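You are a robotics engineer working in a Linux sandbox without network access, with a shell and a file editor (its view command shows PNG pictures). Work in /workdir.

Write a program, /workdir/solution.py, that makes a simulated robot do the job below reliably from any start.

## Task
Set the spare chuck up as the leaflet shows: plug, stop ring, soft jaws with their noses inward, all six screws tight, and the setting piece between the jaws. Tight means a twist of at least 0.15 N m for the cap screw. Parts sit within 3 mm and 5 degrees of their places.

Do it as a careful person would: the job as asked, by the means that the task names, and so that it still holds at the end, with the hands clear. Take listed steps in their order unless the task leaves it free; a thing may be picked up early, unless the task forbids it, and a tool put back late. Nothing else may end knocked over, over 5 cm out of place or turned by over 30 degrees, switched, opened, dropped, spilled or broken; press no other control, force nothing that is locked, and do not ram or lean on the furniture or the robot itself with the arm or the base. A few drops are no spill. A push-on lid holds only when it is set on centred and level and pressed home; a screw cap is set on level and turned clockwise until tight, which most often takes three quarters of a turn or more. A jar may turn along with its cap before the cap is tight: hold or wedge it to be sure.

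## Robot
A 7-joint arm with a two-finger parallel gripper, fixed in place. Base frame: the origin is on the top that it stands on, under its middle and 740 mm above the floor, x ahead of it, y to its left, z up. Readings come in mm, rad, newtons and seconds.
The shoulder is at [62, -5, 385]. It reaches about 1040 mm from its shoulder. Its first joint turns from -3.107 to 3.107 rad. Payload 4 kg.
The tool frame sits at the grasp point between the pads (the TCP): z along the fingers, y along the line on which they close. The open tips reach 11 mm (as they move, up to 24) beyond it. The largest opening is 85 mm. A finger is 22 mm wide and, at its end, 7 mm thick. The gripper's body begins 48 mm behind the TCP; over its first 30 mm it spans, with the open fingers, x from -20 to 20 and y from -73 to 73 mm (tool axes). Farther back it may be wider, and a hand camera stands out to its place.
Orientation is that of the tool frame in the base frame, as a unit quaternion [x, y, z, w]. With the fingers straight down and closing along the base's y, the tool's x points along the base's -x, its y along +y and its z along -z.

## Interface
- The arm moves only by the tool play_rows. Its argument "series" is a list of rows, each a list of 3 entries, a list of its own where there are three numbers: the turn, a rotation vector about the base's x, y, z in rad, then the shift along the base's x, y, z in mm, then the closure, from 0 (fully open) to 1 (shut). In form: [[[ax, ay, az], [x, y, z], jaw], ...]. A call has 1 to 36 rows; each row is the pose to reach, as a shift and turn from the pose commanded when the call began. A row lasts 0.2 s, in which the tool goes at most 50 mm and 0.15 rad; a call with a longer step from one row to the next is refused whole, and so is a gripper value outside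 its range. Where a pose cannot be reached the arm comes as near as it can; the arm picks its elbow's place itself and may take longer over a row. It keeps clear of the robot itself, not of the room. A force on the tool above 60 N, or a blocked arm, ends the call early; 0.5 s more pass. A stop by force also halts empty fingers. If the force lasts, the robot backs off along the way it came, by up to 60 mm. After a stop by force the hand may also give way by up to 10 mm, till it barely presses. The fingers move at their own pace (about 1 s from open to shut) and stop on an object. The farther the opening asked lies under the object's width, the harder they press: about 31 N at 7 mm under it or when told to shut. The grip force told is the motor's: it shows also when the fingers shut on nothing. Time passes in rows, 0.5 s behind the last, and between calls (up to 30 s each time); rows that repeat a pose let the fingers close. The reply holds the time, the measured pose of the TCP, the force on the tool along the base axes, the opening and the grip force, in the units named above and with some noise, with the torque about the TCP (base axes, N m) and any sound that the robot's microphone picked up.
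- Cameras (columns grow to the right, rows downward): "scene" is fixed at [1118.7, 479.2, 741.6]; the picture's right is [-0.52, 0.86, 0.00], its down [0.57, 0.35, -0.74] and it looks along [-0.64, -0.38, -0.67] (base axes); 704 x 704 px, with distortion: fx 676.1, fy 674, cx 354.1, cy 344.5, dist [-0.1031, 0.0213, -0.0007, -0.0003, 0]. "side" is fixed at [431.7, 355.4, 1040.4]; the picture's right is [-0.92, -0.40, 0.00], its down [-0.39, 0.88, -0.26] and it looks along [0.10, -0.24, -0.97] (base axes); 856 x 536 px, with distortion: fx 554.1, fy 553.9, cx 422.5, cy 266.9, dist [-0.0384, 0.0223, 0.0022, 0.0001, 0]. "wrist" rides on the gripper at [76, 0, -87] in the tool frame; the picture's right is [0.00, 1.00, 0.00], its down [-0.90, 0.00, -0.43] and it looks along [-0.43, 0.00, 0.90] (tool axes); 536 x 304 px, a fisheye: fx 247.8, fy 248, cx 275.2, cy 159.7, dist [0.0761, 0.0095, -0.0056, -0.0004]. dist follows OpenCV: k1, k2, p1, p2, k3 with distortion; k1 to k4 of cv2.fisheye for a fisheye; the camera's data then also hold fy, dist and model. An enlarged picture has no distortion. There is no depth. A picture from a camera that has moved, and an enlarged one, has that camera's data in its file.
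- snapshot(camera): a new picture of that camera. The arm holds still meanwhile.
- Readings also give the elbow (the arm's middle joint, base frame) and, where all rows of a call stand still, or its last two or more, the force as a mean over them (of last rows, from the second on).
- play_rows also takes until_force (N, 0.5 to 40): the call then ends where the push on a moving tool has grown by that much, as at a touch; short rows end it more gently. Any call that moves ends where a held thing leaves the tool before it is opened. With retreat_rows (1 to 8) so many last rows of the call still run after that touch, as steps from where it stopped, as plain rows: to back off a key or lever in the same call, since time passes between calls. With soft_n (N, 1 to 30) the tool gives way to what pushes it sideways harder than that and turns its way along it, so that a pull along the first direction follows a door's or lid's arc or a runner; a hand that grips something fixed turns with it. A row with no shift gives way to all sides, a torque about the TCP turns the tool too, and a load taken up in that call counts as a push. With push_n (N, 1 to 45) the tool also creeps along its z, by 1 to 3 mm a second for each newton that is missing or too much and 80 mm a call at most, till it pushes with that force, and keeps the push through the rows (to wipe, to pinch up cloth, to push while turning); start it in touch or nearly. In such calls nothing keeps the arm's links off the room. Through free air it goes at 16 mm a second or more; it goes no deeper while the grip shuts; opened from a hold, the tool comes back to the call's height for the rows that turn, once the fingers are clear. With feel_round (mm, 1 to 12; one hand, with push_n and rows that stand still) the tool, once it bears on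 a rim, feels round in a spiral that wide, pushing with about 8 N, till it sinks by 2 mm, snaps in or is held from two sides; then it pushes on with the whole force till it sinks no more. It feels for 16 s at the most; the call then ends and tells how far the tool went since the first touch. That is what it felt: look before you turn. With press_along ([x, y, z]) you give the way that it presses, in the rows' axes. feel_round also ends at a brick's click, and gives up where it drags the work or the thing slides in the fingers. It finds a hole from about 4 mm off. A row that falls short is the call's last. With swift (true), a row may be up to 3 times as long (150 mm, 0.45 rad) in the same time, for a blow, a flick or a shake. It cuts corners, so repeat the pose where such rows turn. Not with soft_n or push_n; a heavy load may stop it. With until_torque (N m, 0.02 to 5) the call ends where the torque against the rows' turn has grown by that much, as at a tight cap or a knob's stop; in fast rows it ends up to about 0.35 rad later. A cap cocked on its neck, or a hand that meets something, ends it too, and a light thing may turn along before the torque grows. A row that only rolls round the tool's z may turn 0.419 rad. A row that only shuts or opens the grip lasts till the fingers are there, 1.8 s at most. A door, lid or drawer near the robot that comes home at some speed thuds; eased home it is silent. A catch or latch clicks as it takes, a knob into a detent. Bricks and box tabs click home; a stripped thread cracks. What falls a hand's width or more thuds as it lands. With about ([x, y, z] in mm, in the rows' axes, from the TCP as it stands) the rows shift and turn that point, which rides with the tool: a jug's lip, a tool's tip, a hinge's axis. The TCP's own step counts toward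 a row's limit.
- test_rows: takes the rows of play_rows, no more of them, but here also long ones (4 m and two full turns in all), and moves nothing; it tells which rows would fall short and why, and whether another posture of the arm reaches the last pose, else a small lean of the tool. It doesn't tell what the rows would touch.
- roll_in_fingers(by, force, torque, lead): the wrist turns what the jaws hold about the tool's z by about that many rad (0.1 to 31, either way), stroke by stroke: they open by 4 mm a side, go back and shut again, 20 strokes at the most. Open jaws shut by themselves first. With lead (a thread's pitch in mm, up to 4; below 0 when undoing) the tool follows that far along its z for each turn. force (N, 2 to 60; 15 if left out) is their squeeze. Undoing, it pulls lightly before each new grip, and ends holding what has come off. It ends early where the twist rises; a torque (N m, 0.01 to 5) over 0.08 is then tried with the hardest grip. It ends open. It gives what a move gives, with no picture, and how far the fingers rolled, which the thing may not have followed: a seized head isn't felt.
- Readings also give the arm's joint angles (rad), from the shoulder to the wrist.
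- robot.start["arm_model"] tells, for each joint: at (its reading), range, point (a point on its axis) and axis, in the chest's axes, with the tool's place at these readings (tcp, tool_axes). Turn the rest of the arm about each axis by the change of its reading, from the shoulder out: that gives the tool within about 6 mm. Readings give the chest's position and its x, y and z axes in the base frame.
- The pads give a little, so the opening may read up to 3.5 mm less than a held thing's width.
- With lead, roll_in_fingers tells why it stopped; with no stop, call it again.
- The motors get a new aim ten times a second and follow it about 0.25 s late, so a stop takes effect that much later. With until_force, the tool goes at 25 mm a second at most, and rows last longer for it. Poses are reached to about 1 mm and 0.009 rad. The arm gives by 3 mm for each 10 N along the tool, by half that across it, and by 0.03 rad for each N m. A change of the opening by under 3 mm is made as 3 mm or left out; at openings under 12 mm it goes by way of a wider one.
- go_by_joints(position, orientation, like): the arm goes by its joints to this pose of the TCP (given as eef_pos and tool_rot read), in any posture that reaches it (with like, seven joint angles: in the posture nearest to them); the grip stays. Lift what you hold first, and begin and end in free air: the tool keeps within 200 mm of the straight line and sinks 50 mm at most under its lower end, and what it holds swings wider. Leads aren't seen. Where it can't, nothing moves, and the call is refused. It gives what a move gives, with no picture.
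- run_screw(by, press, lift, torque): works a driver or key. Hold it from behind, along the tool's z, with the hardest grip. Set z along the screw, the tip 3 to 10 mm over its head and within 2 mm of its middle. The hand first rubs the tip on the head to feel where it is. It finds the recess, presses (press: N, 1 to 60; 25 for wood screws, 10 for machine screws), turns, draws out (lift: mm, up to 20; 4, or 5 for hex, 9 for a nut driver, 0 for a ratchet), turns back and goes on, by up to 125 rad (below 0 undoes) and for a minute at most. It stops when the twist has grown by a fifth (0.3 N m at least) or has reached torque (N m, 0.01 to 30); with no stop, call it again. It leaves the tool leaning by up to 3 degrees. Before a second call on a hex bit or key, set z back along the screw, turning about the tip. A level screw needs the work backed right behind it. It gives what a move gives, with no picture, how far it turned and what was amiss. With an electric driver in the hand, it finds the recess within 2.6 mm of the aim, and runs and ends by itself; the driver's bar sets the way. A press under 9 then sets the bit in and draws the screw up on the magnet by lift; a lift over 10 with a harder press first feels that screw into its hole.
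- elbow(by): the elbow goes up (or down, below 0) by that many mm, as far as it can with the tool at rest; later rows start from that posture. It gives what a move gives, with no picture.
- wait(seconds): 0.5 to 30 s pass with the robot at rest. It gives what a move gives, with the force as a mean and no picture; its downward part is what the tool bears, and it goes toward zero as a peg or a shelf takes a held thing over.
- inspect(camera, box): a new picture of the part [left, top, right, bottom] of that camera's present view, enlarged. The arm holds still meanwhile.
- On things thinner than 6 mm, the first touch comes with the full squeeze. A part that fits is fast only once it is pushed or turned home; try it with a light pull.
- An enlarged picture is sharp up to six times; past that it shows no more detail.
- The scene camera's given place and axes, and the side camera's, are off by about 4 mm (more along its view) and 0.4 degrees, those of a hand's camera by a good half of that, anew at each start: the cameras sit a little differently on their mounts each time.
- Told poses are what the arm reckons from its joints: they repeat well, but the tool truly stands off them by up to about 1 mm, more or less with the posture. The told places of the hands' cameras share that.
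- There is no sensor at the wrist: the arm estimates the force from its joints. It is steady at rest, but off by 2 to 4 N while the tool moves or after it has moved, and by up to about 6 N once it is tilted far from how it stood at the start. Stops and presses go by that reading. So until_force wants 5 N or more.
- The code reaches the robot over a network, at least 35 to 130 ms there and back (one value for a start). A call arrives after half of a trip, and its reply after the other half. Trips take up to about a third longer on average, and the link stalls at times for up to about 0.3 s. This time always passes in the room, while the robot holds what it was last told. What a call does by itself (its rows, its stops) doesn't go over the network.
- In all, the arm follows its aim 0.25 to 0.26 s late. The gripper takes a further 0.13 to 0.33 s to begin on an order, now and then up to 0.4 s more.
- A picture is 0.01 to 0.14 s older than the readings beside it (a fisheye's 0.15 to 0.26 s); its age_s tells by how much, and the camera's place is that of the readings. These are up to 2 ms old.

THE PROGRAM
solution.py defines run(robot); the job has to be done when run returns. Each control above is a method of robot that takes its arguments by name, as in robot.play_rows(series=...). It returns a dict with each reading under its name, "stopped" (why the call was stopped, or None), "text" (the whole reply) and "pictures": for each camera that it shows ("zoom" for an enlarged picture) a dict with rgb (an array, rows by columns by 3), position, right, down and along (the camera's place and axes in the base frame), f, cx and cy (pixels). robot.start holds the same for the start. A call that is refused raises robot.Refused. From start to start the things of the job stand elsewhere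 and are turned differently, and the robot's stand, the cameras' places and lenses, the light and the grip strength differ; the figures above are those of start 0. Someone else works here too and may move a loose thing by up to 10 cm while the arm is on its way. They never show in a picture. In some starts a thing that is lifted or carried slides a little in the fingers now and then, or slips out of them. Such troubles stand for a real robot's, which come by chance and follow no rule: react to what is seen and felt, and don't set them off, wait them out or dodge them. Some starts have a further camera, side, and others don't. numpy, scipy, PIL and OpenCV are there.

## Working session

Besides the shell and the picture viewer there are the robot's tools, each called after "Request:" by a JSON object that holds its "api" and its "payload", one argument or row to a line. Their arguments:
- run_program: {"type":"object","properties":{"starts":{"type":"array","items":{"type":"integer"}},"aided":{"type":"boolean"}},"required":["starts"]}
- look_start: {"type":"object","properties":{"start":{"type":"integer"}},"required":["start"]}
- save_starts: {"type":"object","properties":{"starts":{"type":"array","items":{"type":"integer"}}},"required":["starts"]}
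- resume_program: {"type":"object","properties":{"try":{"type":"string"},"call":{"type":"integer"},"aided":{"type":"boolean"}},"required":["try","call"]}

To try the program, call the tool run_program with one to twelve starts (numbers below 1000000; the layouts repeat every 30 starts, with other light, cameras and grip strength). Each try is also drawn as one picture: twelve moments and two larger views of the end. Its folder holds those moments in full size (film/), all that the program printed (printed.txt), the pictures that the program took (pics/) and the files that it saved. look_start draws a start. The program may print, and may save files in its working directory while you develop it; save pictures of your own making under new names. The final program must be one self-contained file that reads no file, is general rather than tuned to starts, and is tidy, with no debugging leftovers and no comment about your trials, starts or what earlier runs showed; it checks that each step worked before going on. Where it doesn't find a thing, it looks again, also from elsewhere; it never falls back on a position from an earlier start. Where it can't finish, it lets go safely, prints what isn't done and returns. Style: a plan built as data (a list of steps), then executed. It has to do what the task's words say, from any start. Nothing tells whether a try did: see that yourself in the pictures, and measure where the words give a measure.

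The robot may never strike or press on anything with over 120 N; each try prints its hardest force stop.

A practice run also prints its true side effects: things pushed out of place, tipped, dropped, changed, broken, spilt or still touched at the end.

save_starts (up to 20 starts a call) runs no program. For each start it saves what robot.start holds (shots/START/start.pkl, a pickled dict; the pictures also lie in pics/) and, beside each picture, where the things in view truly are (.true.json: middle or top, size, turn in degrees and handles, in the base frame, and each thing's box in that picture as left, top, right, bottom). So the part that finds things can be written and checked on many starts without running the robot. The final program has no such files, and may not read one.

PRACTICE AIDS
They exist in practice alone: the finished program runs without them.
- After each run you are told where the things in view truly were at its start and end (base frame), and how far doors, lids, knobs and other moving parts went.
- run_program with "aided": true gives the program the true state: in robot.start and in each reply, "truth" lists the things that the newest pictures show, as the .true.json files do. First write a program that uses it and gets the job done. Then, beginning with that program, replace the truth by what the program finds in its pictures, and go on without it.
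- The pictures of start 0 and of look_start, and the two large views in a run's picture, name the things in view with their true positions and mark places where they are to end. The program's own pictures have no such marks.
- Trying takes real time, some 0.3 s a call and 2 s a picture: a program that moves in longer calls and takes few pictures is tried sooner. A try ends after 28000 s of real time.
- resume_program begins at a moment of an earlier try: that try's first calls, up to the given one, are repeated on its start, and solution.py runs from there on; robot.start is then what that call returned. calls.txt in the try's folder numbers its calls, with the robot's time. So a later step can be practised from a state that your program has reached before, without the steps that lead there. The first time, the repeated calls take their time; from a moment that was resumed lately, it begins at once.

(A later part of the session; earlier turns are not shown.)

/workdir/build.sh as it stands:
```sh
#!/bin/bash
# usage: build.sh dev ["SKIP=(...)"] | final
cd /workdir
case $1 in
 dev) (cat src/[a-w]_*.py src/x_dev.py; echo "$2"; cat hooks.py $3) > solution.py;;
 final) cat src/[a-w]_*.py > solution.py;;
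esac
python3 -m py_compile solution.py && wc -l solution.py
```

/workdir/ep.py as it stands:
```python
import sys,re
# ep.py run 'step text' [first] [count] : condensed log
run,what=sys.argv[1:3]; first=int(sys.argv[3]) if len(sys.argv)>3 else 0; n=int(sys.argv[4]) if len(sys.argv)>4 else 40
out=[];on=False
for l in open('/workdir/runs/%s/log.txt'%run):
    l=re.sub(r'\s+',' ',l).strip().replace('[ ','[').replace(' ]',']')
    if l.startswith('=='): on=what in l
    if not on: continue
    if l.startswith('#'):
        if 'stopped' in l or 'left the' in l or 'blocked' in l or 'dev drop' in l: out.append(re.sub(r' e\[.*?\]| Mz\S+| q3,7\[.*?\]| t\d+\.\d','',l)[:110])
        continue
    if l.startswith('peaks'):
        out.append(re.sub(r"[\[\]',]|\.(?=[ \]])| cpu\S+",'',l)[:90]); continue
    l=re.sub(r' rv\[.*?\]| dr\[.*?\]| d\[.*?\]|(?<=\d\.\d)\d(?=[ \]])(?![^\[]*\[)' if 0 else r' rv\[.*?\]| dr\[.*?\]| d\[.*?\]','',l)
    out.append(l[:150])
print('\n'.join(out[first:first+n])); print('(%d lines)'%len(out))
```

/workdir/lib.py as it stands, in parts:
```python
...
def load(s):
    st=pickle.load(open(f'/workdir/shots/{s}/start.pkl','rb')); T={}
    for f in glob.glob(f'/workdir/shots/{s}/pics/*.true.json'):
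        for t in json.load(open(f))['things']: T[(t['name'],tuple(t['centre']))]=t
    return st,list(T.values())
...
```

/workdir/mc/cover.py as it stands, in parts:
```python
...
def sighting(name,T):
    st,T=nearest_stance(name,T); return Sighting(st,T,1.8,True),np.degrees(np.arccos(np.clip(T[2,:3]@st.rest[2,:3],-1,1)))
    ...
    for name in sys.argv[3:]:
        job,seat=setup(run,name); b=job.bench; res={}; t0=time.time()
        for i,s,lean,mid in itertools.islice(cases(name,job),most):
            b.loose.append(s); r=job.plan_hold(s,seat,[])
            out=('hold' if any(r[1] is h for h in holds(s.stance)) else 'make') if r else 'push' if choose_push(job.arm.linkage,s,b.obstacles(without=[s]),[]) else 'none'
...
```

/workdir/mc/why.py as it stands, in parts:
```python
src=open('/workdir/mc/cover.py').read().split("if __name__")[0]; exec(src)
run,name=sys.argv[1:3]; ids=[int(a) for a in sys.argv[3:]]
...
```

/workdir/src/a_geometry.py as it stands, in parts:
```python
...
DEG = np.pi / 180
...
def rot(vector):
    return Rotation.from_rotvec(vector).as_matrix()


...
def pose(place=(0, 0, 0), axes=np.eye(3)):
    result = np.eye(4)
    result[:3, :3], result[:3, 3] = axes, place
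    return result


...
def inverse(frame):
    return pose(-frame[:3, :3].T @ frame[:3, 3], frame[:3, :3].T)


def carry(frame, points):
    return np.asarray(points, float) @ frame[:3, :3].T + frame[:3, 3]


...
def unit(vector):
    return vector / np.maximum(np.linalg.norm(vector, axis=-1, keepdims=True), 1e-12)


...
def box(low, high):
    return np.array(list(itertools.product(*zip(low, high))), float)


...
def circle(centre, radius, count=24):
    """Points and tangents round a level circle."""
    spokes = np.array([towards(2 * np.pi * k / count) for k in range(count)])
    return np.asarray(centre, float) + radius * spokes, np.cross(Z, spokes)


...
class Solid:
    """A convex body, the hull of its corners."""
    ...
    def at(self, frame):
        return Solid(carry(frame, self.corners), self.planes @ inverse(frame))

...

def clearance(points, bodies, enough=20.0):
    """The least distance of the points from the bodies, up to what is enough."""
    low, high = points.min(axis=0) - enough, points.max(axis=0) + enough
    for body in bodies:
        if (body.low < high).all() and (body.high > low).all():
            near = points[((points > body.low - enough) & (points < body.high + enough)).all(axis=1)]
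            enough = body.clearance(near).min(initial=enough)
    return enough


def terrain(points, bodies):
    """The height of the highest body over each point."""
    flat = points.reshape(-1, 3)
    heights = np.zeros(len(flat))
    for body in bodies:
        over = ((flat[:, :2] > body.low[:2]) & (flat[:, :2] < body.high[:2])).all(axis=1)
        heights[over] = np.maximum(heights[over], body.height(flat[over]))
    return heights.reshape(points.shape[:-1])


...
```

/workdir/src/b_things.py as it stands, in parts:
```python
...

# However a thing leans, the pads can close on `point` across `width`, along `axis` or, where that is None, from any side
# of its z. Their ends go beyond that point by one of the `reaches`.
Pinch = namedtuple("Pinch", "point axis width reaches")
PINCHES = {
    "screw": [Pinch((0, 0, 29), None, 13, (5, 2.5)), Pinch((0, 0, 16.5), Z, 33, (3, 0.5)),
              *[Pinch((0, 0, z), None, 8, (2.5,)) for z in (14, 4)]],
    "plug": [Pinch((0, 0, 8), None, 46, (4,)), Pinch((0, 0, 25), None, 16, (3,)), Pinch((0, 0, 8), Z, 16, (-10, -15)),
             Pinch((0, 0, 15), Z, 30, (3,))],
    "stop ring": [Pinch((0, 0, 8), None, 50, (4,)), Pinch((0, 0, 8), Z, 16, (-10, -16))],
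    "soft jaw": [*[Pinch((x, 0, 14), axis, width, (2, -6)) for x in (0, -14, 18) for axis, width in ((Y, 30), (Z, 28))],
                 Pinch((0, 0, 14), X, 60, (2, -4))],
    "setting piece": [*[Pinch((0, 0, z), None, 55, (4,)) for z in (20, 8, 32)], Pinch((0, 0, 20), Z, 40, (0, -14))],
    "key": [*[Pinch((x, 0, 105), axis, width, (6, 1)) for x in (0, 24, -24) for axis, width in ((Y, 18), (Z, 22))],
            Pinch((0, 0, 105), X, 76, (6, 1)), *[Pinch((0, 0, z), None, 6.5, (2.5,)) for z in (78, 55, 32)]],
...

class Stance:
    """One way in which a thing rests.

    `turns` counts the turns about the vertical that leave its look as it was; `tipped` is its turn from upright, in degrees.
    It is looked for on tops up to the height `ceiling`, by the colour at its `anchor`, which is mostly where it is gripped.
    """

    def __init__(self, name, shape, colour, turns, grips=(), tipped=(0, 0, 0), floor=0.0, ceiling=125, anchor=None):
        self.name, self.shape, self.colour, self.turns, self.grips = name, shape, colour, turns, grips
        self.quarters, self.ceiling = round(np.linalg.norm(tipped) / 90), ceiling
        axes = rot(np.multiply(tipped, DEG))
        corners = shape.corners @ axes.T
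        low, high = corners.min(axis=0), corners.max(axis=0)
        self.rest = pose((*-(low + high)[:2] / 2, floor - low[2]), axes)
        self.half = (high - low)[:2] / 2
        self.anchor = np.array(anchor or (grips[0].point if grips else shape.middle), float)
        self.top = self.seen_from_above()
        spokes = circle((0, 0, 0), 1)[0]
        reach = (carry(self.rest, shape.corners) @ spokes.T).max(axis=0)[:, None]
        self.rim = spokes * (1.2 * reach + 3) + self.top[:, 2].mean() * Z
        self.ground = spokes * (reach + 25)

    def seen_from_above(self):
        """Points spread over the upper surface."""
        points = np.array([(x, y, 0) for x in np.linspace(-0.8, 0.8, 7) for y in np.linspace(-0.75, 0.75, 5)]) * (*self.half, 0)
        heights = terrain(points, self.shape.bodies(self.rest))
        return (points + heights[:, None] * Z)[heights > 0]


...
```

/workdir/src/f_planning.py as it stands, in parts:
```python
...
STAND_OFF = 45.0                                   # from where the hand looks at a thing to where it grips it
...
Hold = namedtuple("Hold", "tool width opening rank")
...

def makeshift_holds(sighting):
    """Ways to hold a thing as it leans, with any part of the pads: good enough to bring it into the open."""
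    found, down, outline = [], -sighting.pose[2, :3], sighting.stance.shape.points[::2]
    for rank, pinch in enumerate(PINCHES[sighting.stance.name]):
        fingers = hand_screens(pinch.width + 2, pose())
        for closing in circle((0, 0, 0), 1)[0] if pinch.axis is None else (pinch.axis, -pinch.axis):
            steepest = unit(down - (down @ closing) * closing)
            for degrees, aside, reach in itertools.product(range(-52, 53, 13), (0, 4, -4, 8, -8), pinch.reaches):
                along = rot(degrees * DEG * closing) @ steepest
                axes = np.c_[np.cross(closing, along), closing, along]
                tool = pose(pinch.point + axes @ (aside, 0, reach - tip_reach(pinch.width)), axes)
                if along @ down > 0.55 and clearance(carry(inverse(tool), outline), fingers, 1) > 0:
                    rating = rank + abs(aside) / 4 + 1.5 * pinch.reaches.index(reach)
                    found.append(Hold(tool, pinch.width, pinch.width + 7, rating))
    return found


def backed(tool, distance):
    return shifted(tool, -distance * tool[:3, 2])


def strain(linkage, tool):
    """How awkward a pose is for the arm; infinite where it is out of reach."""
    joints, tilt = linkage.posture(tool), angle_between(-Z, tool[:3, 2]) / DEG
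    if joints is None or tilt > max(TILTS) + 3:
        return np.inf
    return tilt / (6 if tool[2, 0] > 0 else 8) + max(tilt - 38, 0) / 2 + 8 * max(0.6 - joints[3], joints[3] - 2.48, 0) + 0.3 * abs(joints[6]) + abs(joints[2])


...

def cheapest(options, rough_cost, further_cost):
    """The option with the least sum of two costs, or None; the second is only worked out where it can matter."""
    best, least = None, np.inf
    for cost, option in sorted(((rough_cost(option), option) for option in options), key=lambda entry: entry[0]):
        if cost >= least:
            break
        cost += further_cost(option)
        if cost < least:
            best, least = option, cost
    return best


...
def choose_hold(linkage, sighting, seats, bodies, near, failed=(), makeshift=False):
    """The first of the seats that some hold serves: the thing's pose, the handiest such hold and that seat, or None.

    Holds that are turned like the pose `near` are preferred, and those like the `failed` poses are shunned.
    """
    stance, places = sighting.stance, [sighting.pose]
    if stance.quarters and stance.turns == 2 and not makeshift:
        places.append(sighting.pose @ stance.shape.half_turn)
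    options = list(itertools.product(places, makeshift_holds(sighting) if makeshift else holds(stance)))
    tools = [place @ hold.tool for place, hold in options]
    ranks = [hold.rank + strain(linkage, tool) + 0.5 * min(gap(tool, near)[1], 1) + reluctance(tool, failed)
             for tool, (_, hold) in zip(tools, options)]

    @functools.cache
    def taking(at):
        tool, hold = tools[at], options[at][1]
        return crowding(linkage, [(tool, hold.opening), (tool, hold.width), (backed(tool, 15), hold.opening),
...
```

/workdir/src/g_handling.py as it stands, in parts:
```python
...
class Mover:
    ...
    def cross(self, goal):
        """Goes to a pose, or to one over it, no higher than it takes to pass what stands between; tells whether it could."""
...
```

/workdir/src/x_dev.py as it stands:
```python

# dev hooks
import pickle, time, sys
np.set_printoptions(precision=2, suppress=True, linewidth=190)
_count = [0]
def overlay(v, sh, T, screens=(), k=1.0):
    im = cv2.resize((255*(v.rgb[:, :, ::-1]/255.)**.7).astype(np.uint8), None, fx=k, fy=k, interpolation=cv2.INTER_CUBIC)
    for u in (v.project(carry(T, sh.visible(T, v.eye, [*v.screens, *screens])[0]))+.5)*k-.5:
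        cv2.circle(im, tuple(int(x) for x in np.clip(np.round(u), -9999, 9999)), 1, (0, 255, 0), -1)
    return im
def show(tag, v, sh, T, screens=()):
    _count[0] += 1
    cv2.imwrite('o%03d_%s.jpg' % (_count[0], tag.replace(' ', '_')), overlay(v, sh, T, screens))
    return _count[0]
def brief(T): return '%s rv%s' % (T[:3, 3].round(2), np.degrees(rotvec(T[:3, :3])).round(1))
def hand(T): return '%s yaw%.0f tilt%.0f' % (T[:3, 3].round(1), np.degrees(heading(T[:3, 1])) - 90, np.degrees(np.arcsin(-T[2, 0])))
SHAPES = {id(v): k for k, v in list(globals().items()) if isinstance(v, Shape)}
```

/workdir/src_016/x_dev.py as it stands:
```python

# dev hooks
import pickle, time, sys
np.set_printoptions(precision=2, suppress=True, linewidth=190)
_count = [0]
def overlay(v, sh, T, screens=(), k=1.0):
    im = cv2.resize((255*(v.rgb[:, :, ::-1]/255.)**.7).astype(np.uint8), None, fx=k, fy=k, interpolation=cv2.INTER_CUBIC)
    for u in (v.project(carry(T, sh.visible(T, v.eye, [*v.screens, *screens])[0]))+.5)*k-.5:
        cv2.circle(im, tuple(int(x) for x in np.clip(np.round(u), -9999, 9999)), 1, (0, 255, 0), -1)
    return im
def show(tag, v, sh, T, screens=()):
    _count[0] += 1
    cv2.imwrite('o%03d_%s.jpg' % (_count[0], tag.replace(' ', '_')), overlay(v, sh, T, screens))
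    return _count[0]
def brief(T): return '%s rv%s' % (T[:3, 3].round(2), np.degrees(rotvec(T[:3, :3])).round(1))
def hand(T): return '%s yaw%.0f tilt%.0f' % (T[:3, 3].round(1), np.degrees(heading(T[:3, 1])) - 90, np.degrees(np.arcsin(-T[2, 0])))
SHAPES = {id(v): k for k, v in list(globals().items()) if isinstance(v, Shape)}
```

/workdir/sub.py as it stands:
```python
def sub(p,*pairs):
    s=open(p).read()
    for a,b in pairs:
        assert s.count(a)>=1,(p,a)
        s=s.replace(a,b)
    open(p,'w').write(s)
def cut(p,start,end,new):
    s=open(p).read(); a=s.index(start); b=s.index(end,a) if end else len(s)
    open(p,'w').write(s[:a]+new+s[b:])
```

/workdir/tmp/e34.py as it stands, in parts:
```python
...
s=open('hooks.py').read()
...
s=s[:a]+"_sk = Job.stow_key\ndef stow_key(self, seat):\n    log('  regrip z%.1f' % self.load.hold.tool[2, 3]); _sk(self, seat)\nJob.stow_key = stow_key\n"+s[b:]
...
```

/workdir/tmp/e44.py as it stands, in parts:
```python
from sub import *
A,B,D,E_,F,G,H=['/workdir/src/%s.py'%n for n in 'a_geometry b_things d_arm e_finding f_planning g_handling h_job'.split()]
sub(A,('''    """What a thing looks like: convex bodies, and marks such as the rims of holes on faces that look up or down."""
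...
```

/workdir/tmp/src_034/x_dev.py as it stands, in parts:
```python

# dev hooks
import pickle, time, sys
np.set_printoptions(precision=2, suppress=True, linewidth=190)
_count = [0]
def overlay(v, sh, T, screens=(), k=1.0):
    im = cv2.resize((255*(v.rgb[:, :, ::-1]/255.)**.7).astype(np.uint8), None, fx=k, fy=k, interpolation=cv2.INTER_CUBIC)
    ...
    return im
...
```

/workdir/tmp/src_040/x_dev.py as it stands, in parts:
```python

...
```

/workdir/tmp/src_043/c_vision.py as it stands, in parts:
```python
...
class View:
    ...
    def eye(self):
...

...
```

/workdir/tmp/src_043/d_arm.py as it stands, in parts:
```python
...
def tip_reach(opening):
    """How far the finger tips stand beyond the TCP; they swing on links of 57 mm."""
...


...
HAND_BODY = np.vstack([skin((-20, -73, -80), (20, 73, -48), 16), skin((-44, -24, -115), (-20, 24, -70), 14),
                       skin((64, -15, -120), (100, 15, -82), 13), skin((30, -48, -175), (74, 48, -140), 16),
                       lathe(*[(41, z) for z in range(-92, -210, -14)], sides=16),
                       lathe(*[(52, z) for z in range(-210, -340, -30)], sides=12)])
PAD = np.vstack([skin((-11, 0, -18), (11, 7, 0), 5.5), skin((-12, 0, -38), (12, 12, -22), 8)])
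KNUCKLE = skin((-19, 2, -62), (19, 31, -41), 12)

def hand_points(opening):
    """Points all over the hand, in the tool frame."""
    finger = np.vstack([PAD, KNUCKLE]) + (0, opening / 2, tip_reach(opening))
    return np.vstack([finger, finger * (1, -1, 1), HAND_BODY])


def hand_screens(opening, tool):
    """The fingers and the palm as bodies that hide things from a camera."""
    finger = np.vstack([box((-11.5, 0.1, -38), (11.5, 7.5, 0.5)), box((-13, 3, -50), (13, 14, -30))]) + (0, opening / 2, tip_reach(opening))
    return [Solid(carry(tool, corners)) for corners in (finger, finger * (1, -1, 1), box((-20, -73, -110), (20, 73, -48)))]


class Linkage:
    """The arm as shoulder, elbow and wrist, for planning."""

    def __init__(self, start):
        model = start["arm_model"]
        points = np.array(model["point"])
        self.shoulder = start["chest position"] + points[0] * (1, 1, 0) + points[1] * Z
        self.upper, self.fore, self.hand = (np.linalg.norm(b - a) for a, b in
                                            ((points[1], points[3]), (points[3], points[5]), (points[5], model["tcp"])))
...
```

```bash
cd /workdir; cat > tmp/e45.py <<'E'
from sub import *
A,B,D,E_,F,G,H=['/workdir/src/%s.py'%n for n in 'a_geometry b_things d_arm e_finding f_planning g_handling h_job'.split()]
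cut(A,'def clearance(points, bodies','def terrain','''def clearances(points, bodies, enough):
    """Each point's distance from the bodies, up to what is enough."""
    found, low, high = np.full(len(points), float(enough)), points.min(axis=0) - enough, points.max(axis=0) + enough
    for body in bodies:
        if (body.low < high).all() and (body.high > low).all():
            near = ((points > body.low - enough) & (points < body.high + enough)).all(axis=1)
            found[near] = np.minimum(found[near], body.clearance(points[near]))
    return found


def clearance(points, bodies, enough=20.0):
    return clearances(points, bodies, enough).min()


''')
cut(B,'# However a thing leans','\n\nclass Stance','''# However a thing leans, the pads can close on `point` across `width`, along `axis` or, where that is None, from any side
# of its z. Their ends should go `reach` beyond that point, and may stay `spare` short of that.
Pinch = namedtuple("Pinch", "point axis width reach spare")
PINCHES = {
    "screw": [Pinch((0, 0, 29), None, 13, 4.5, 2.5), Pinch((0, 0, 16.5), Z, 33, 3, 3.5), *[Pinch((0, 0, z), None, 8, 3, 1.3) for z in (14, 4)]],
    "plug": [Pinch((0, 0, 8), None, 46, 5, 2), Pinch((0, 0, 25), None, 16, 4, 2), Pinch((0, 0, 8), Z, 16, -11, 6), Pinch((0, 0, 15), Z, 30, 3, 5)],
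    "stop ring": [Pinch((0, 0, 8), None, 50, 5, 2), Pinch((0, 0, 8), Z, 16, -11, 8)],
    "soft jaw": [*[Pinch((x, 0, 14), axis, width, 2, 9) for x in (0, -14, 18) for axis, width in ((Y, 30), (Z, 28))], Pinch((0, 0, 14), X, 60, 2, 7)],
    "setting piece": [*[Pinch((0, 0, z), None, 55, 5, 2) for z in (20, 8, 32)], Pinch((0, 0, 20), Z, 40, 0, 15)],
    "key": [*[Pinch((x, 0, 105), axis, width, 6, 6) for x in (0, 24, -24) for axis, width in ((Y, 18), (Z, 22))],
            Pinch((0, 0, 105), X, 76, 6, 6), *[Pinch((0, 0, z), None, 6.5, 3, 1.5) for z in (78, 55, 32)]],
}
''')
cut(F,'def makeshift_holds','def backed(tool','')
sub(F,('def cheapest(','''def makeshift_holds(linkage, sighting, bodies):
    """Ways to hold a thing as it leans, good enough to bring it into the open; each is nudged to give the hand room."""
    place, outline = sighting.pose, sighting.stance.shape.points[::2]
    leeway = np.array([9, 1.8, 1, 12 * DEG, 20 * DEG, 14 * DEG])

    def hold(pinch, axes, nudge):
        shift, turn = np.split(nudge * leeway, 2)
        tool = pose(pinch.point, axes @ rot(turn)) @ pose(shift * (1, 1, pinch.spare) + (pinch.reach - tip_reach(pinch.width)) * Z)
        return Hold(tool, pinch.width, pinch.width + 8, 4 * nudge @ nudge)

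    def shortfalls(nudge, pinch, axes):
        tool, width, opening, _ = hold(pinch, axes, nudge)
        hand = np.vstack([carry(place @ station, hand_points(jaws))
                          for station, jaws in ((tool, width), *((backed(tool, back), opening) for back in (0, 15, STAND_OFF)))])
        own = clearances(carry(inverse(tool), outline), hand_bodies(opening), 2)
        return np.r_[2 - np.minimum(clearances(hand, bodies, 2), hand[:, 2]), 2 - own, 0.3 * nudge]

    starts = []
    for pinch in PINCHES[sighting.stance.name]:
        for closing in circle((0, 0, 0), 1, 18)[0] if pinch.axis is None else (pinch.axis, -pinch.axis):
            steepest = unit((place[2, :3] @ closing) * closing - place[2, :3])
            for along in (rot(degrees * DEG * closing) @ steepest for degrees in range(-48, 49, 16)):
                start = pinch, np.c_[np.cross(closing, along), closing, along]
                tool = hold(*start, np.zeros(6)).tool
                if strain(linkage, place @ tool) < np.inf and clearance(carry(inverse(tool), outline), hand_bodies(pinch.width + 2)) > 0:
                    starts.append(start)
    starts.sort(key=lambda start: shortfalls(np.zeros(6), *start).max())
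    return [hold(*start, least_squares(shortfalls, -0.1 * np.eye(6)[2], args=start, bounds=(-1, (1, 1, 0, 1, 1, 1)), max_nfev=15).x)
            for start in starts[:30]]


def cheapest('''),
('makeshift_holds(sighting) if','makeshift_holds(linkage, sighting, bodies) if'))
cut(D,'def hand_points','class Linkage','''def hand_points(opening):
    """Points all over the hand, in the tool frame."""
    finger = np.vstack([PAD, KNUCKLE]) + (0, opening / 2, tip_reach(opening))
    return np.vstack([finger, finger * (1, -1, 1), HAND_BODY])


@functools.cache
def hand_bodies(opening):
    """The fingers and the palm, in the tool frame."""
    finger = np.vstack([box((-11.5, 0.1, -38), (11.5, 7.5, 0.5)), box((-13, 3, -50), (13, 14, -30))]) + (0, opening / 2, tip_reach(opening))
    return [Solid(corners) for corners in (finger, finger * (1, -1, 1), box((-20, -73, -110), (20, 73, -48)))]


def hand_screens(opening, tool):
    return [body.at(tool) for body in hand_bodies(opening)]


''')
sub('/workdir/mc/cover.py',("            b.loose.append(s); r=","            if old and old[i][0]=='hold': res[i]=old[i]; continue\n            b.loose.append(s); r="),
("res={}; t0=time.time()","res={}; t0=time.time(); f='/workdir/mc/res_%s_%s.pkl'%(run,name.replace(' ','_')); old=pickle.load(open(f,'rb')) if glob.glob(f) else None"))
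E
PYTHONPATH=$PYTHONPATH:/workdir python3 tmp/e45.py; (python3 mc/cover.py 043_start301 200 screw > mc/a.txt 2>&1 & python3 mc/cover.py 043_start301 200 plug key 'stop ring' 'setting piece' 'soft jaw' > mc/b.txt 2>&1; wait); cat mc/a.txt mc/b.txt
```

```text
screw {'hold': 167, 'make': 30, 'push': 1, 'none': 2} 427s
   push: 127 T9 0° [-194, 126, 26]
   none: 107 T9 0° [-280, -65, 5]; 170 T9 0° [-191, 86, 6]
plug {'hold': 174, 'make': 26, 'push': 0, 'none': 0} 211s
   push: 
   none: 
key {'hold': 187, 'make': 13, 'push': 0, 'none': 0} 128s
   push: 
   none: 
stop ring {'hold': 190, 'make': 8, 'push': 0, 'none': 2} 90s
   push: 
   none: 135 RING_UP 41° [-7, -168, 22]; 231 T1 29° [-23, -180, 25]
setting piece {'hold': 194, 'make': 6, 'push': 0, 'none': 0} 24s
   push: 
   none: 
soft jaw {'hold': 183, 'make': 15, 'push': 0, 'none': 2} 78s
   push: 
   none: 25 T3 0° [348, -212, 15]; 145 T2 0° [400, -216, 15]
```

```bash
cd /workdir; ./build.sh dev "SKIP=('tighten','key back','take the key','setting piece b'); RESUME=('043_start316',244)"
```

```text
2300 solution.py
```

Request:
{"api": "resume_program", "payload": {
  "try": "043_start316",
  "call": 244
}}

```text
start 316: the program ran to its end; ended at 530 s after 72 calls; force stops 0; side effects: none; picture: runs/044_start316/film.png
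truly, at the start (base frame, mm): bore plug middle [835.0, 144.0, 15.0], turned -5.0 degrees; stop ring middle [869.0, -41.0, 8.0], turned 31.0 degrees; setting piece middle [185.0, -106.0, 20.0], turned -29.0 degrees; soft jaw middle [690.0, 175.0, 14.0], turned -1.0 degrees; soft jaw middle [719.0, 32.0, 14.0], turned -3.0 degrees; soft jaw middle [751.0, -76.0, 14.0], turned 10.0 degrees; cap screw middle [337.0, 133.0, 23.0], turned 0.0 degrees; cap screw middle [305.0, 133.0, 23.0], turned 0.0 degrees; cap screw middle [273.0, 133.0, 23.0], turned 0.0 degrees; cap screw middle [337.0, 97.0, 23.0], turned 0.0 degrees; cap screw middle [305.0, 97.0, 23.0], turned 0.0 degrees; cap screw middle [273.0, 97.0, 23.0], turned 0.0 degrees; t-handle hex key middle [320.0, -50.0, 64.0], turned 180.0 degrees; leaflet middle [513.0, -239.0, 133.0], turned -173.0 degrees
truly, at the end (base frame, mm): bore plug middle [520.0, -10.0, 69.0], turned -163.0 degrees; stop ring middle [520.0, -10.0, 78.0], turned -14.0 degrees; setting piece middle [185.0, -106.0, 20.0], turned -29.0 degrees; soft jaw middle [520.0, -68.0, 93.0], turned -90.0 degrees; soft jaw middle [470.0, 19.0, 93.0], turned 150.0 degrees; soft jaw middle [570.0, 19.0, 93.0], turned 30.0 degrees; cap screw middle [520.0, -84.0, 95.0], turned 115.0 degrees; cap screw middle [456.0, 27.0, 95.0], turned -2.0 degrees; cap screw middle [584.0, 27.0, 95.0], turned -16.0 degrees; cap screw middle [520.0, -56.0, 95.0], turned -3.0 degrees; cap screw middle [480.0, 13.0, 95.0], turned 0.0 degrees; cap screw middle [560.0, 13.0, 95.0], turned -16.0 degrees; leaflet middle [513.0, -239.0, 133.0], turned -173.0 degrees; t-handle hex key middle [320.0, -50.0, 64.0], turned 180.0 degrees
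The chuck is set up.
```

```bash
cd /workdir; python3 ep.py 044_start316 'screw 6' 0 1000 | grep -v "^peaks\|q0.[0-4]" | cut -c1-125 | head -30; ./build.sh dev "SKIP=('tighten screw 2','tighten screw 3','tighten screw 4','tighten screw 5','tighten screw 6','setting piece b'); RESUME=('043_start313',238)"
```

```text
== put in screw 6 (call 244, t 405, wall 428)
o002 level_fit SCREW q0.56 at [429.12 -25.24 42.7] TOPPLED12<-TOPPLED12 0.56 cpu0.2
plan TOPPLED12 w8 [422. -26.5 59.8] yaw-171 tilt-3 -> TOPPLED12 [700. -11. 33.] drop1 cpu5.4
o051 level_fit SCREW q0.70 at [430.17 -28.6 10.] TOPPLED11<-TOPPLED11 0.31 cpu0.3
o052 leaning_fit SCREW q0.76 at [429.41 -28.52 11.09] TOPPLED11<-TOPPLED11 0.31 cpu0.1
plan TOPPLED11 w13 [423. -30. 58.6] yaw11 tilt3 -> TOPPLED11 [700. -11. 0.] drop1 cpu5.4
o055 examine SCREW q0.88 at [430.25 -25.33 10.]
plan TOPPLED11 w13 [422. -27.2 58.6] yaw13 tilt3 -> TOPPLED11 [700. -11. 0.] drop1 cpu5.8
o056 check_hold SCREW q0.72 at [698.96 -10.95 15.24]
plan TOPPLED11 w13 [699.6 -10.5 48.9] yaw-175 tilt-0 -> SCREW_IN_BLOCK [519. -84. 79.] drop7 cpu0.2
o057 examine SCREW q0.88 at [700.69 -10.75 0.]
plan TOPPLED11 w13 [700.7 -10.7 48.9] yaw-174 tilt0 -> SCREW_IN_BLOCK [519. -84. 79.] drop7 cpu0.2
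o058 check_hold SCREW q0.71 at [518.68 -83.85 120.38]
o059 confirm SCREW q0.69 at [519.54 -83.96 78.95] gap 0.7
(71 lines)
2300 solution.py
```

Request:
{"api": "resume_program", "payload": {
  "try": "043_start313",
  "call": 238
}}

```text
start 313: the program ran to its end; ended at 1286 s after 247 calls; force stops 0; side effects: none; picture: runs/045_start313/film.png
truly, at the start (base frame, mm): bore plug middle [780.0, 173.0, 15.0], turned -9.0 degrees; stop ring middle [840.0, -46.0, 8.0], turned 3.0 degrees; setting piece middle [231.0, -28.0, 20.0], turned 10.0 degrees; soft jaw middle [587.0, 161.0, 14.0], turned 64.0 degrees; soft jaw middle [683.0, 80.0, 14.0], turned -25.0 degrees; soft jaw middle [723.0, -24.0, 14.0], turned 137.0 degrees; cap screw middle [337.0, 133.0, 23.0], turned 0.0 degrees; cap screw middle [305.0, 133.0, 23.0], turned 0.0 degrees; cap screw middle [273.0, 133.0, 23.0], turned 0.0 degrees; cap screw middle [337.0, 97.0, 23.0], turned 0.0 degrees; cap screw middle [305.0, 97.0, 23.0], turned 0.0 degrees; cap screw middle [273.0, 97.0, 23.0], turned 0.0 degrees; t-handle hex key middle [320.0, -50.0, 64.0], turned 180.0 degrees
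truly, at the end (base frame, mm): bore plug middle [520.0, -10.0, 69.0], turned -28.0 degrees; stop ring middle [520.0, -10.0, 78.0], turned -16.0 degrees; setting piece middle [231.0, -28.0, 20.0], turned 10.0 degrees; soft jaw middle [520.0, -68.0, 93.0], turned -90.0 degrees; soft jaw middle [470.0, 19.0, 93.0], turned 150.0 degrees; soft jaw middle [570.0, 19.0, 93.0], turned 30.0 degrees; cap screw middle [520.0, -84.0, 95.0], turned -10.0 degrees; cap screw middle [456.0, 27.0, 95.0], turned -2.0 degrees; cap screw middle [584.0, 27.0, 95.0], turned -2.0 degrees; cap screw middle [520.0, -56.0, 95.0], turned 1.0 degrees; cap screw middle [480.0, 13.0, 95.0], turned 4.0 degrees; cap screw middle [560.0, 13.0, 89.0], turned 178.0 degrees; t-handle hex key middle [320.0, -50.0, 64.0], turned -180.0 degrees; leaflet middle [529.0, -264.0, 133.0], turned 170.0 degrees; jaw blank carton middle [60.0, -355.0, 42.0], turned 175.0 degrees
The chuck is set up.
```

```bash
cd /workdir; python3 ep.py 045_start313 'screw 1' 0 1000 | grep -v "^peaks\|q0.[0-4]\|^tap\|^#" | cut -c1-125 | head -30
```

```text
== tighten screw 1 (call 238, t 397, wall 481)
o003 leaning_fit KEY q0.57 at [426.88 -4.25 13.15] TOPPLED10<-TOPPLED10 0.68 cpu4.5
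plan TOPPLED10 w76 [414.7 99.6 40.8] yaw-76 tilt27 -> KEY_IN_STAND [319. -51. 6.] drop0 cpu0.3
o014 level_fit KEY q0.73 at [409.88 98.75 116.] TOPPLED13<-TOPPLED10 0.72 cpu0.4
o015 leaning_fit KEY q0.60 at [426.25 -1.63 17.57] TOPPLED10<-TOPPLED10 0.72 cpu4.5
plan TOPPLED13 w6 [411.2 89.4 110.] yaw-262 tilt38 -> TOPPLED10 [739. 88. 4.] drop12 cpu19.1
plan TOPPLED10 w22 [397.2 101.5 41.8] yaw-171 tilt10 -> TOPPLED10 [766. 82. 4.] drop0 cpu0.8
o030 examine KEY q0.56 at [422.74 -2.51 16.25]
plan TOPPLED10 w76 [416.3 102.1 28.7] yaw-86 tilt0 -> TOPPLED10 [766. 82. 4.] drop0 cpu0.5
o033 examine KEY q0.67 at [411.13 97.71 16.25]
plan TOPPLED10 w22 [404. -9.2 38.9] yaw-172 tilt-0 -> TOPPLED10 [769. 40. 4.] drop0 cpu0.8
o036 examine KEY q0.55 at [432.35 -11.32 16.25]
plan TOPPLED10 w76 [416.8 94.5 32.5] yaw-82 tilt38 -> KEY_IN_STAND [319. -51. 6.] drop0 cpu0.3
o044 leaning_fit KEY q0.51 at [426.44 -2.14 17.1] TOPPLED10<-TOPPLED10 0.69 cpu4.7
o046 leaning_fit KEY q0.68 at [426.33 -2.81 21.88] TOPPLED10<-TOPPLED13 0.44 cpu4.5
plan TOPPLED10 w6 [410.1 70.3 36.5] yaw-261 tilt2 -> TOPPLED10 [766. 82. 4.] drop0 cpu1.0
o051 leaning_fit KEY q0.51 at [418.91 -1.06 47.56] TOPPLED10<-TOPPLED10 1.51 cpu4.6
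o053 level_fit KEY q0.55 at [410.5 101.61 116.] TOPPLED13<-TOPPLED10 0.65 cpu0.4
o054 leaning_fit KEY q0.51 at [426.99 -4.14 14.75] TOPPLED10<-TOPPLED10 0.65 cpu4.5
o058 leaning_fit KEY q0.50 at [386.75 94.75 133.68] TOPPLED13<-TOPPLED10 0.36 cpu4.4
plan TOPPLED13 w6 [381.7 83.7 128.2] yaw69 tilt38 -> TOPPLED10 [739. 88. 4.] drop12 cpu18.0
o064 leaning_fit KEY q0.54 at [427.69 -4.09 18.31] TOPPLED10<-TOPPLED10 0.80 cpu4.4
plan TOPPLED10 w22 [374.1 60.2 28.1] yaw-90 tilt12 -> TOPPLED10 [766. 82. 4.] drop0 cpu0.8
o072 leaning_fit KEY q0.58 at [427.38 -3.25 14.] TOPPLED10<-TOPPLED10 0.74 cpu4.3
o076 leaning_fit KEY q0.50 at [481.43 84.64 33.2] TOPPLED10<-TOPPLED10 0.38 cpu4.3
plan TOPPLED10 w22 [379.1 112.7 68.4] yaw-92 tilt51 -> TOPPLED10 [776. 65. 4.] drop0 cpu6.6
o084 leaning_fit KEY q0.57 at [426.08 -1.99 22.35] TOPPLED10<-TOPPLED10 0.66 cpu4.6
o088 leaning_fit KEY q0.61 at [403.43 52.95 109.16] TOPPLED13<-TOPPLED13 0.44 cpu4.7
plan TOPPLED13 w6 [404.3 62.5 108.1] yaw-95 tilt2 -> TOPPLED13 [739. 30. 116.] drop0 cpu15.1
o096 leaning_fit KEY q0.54 at [426.73 -2.55 16.75] TOPPLED10<-TOPPLED10 0.73 cpu4.5
```

```bash
cd /workdir && wc -l src/*.py && cat build.sh && ls runs | tail -20
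```

```text
   261 src/a_geometry.py
   146 src/b_things.py
   155 src/c_vision.py
   253 src/d_arm.py
   277 src/e_finding.py
   312 src/f_planning.py
   380 src/g_handling.py
   365 src/h_job.py
    17 src/x_dev.py
  2166 total
#!/bin/bash
# usage: build.sh dev ["SKIP=(...)"] | final
cd /workdir
case $1 in
 dev) (cat src/[a-w]_*.py src/x_dev.py; echo "$2"; cat hooks.py $3) > solution.py;;
 final) cat src/[a-w]_*.py > solution.py;;
esac
python3 -m py_compile solution.py && wc -l solution.py
040_start238
040_start239
040_start240
040_start241
041_start232
042_start237
043_start300
043_start301
043_start306
043_start312
043_start313
043_start314
043_start315
043_start316
043_start318
043_start319
043_start321
043_start322
044_start316
045_start313
```

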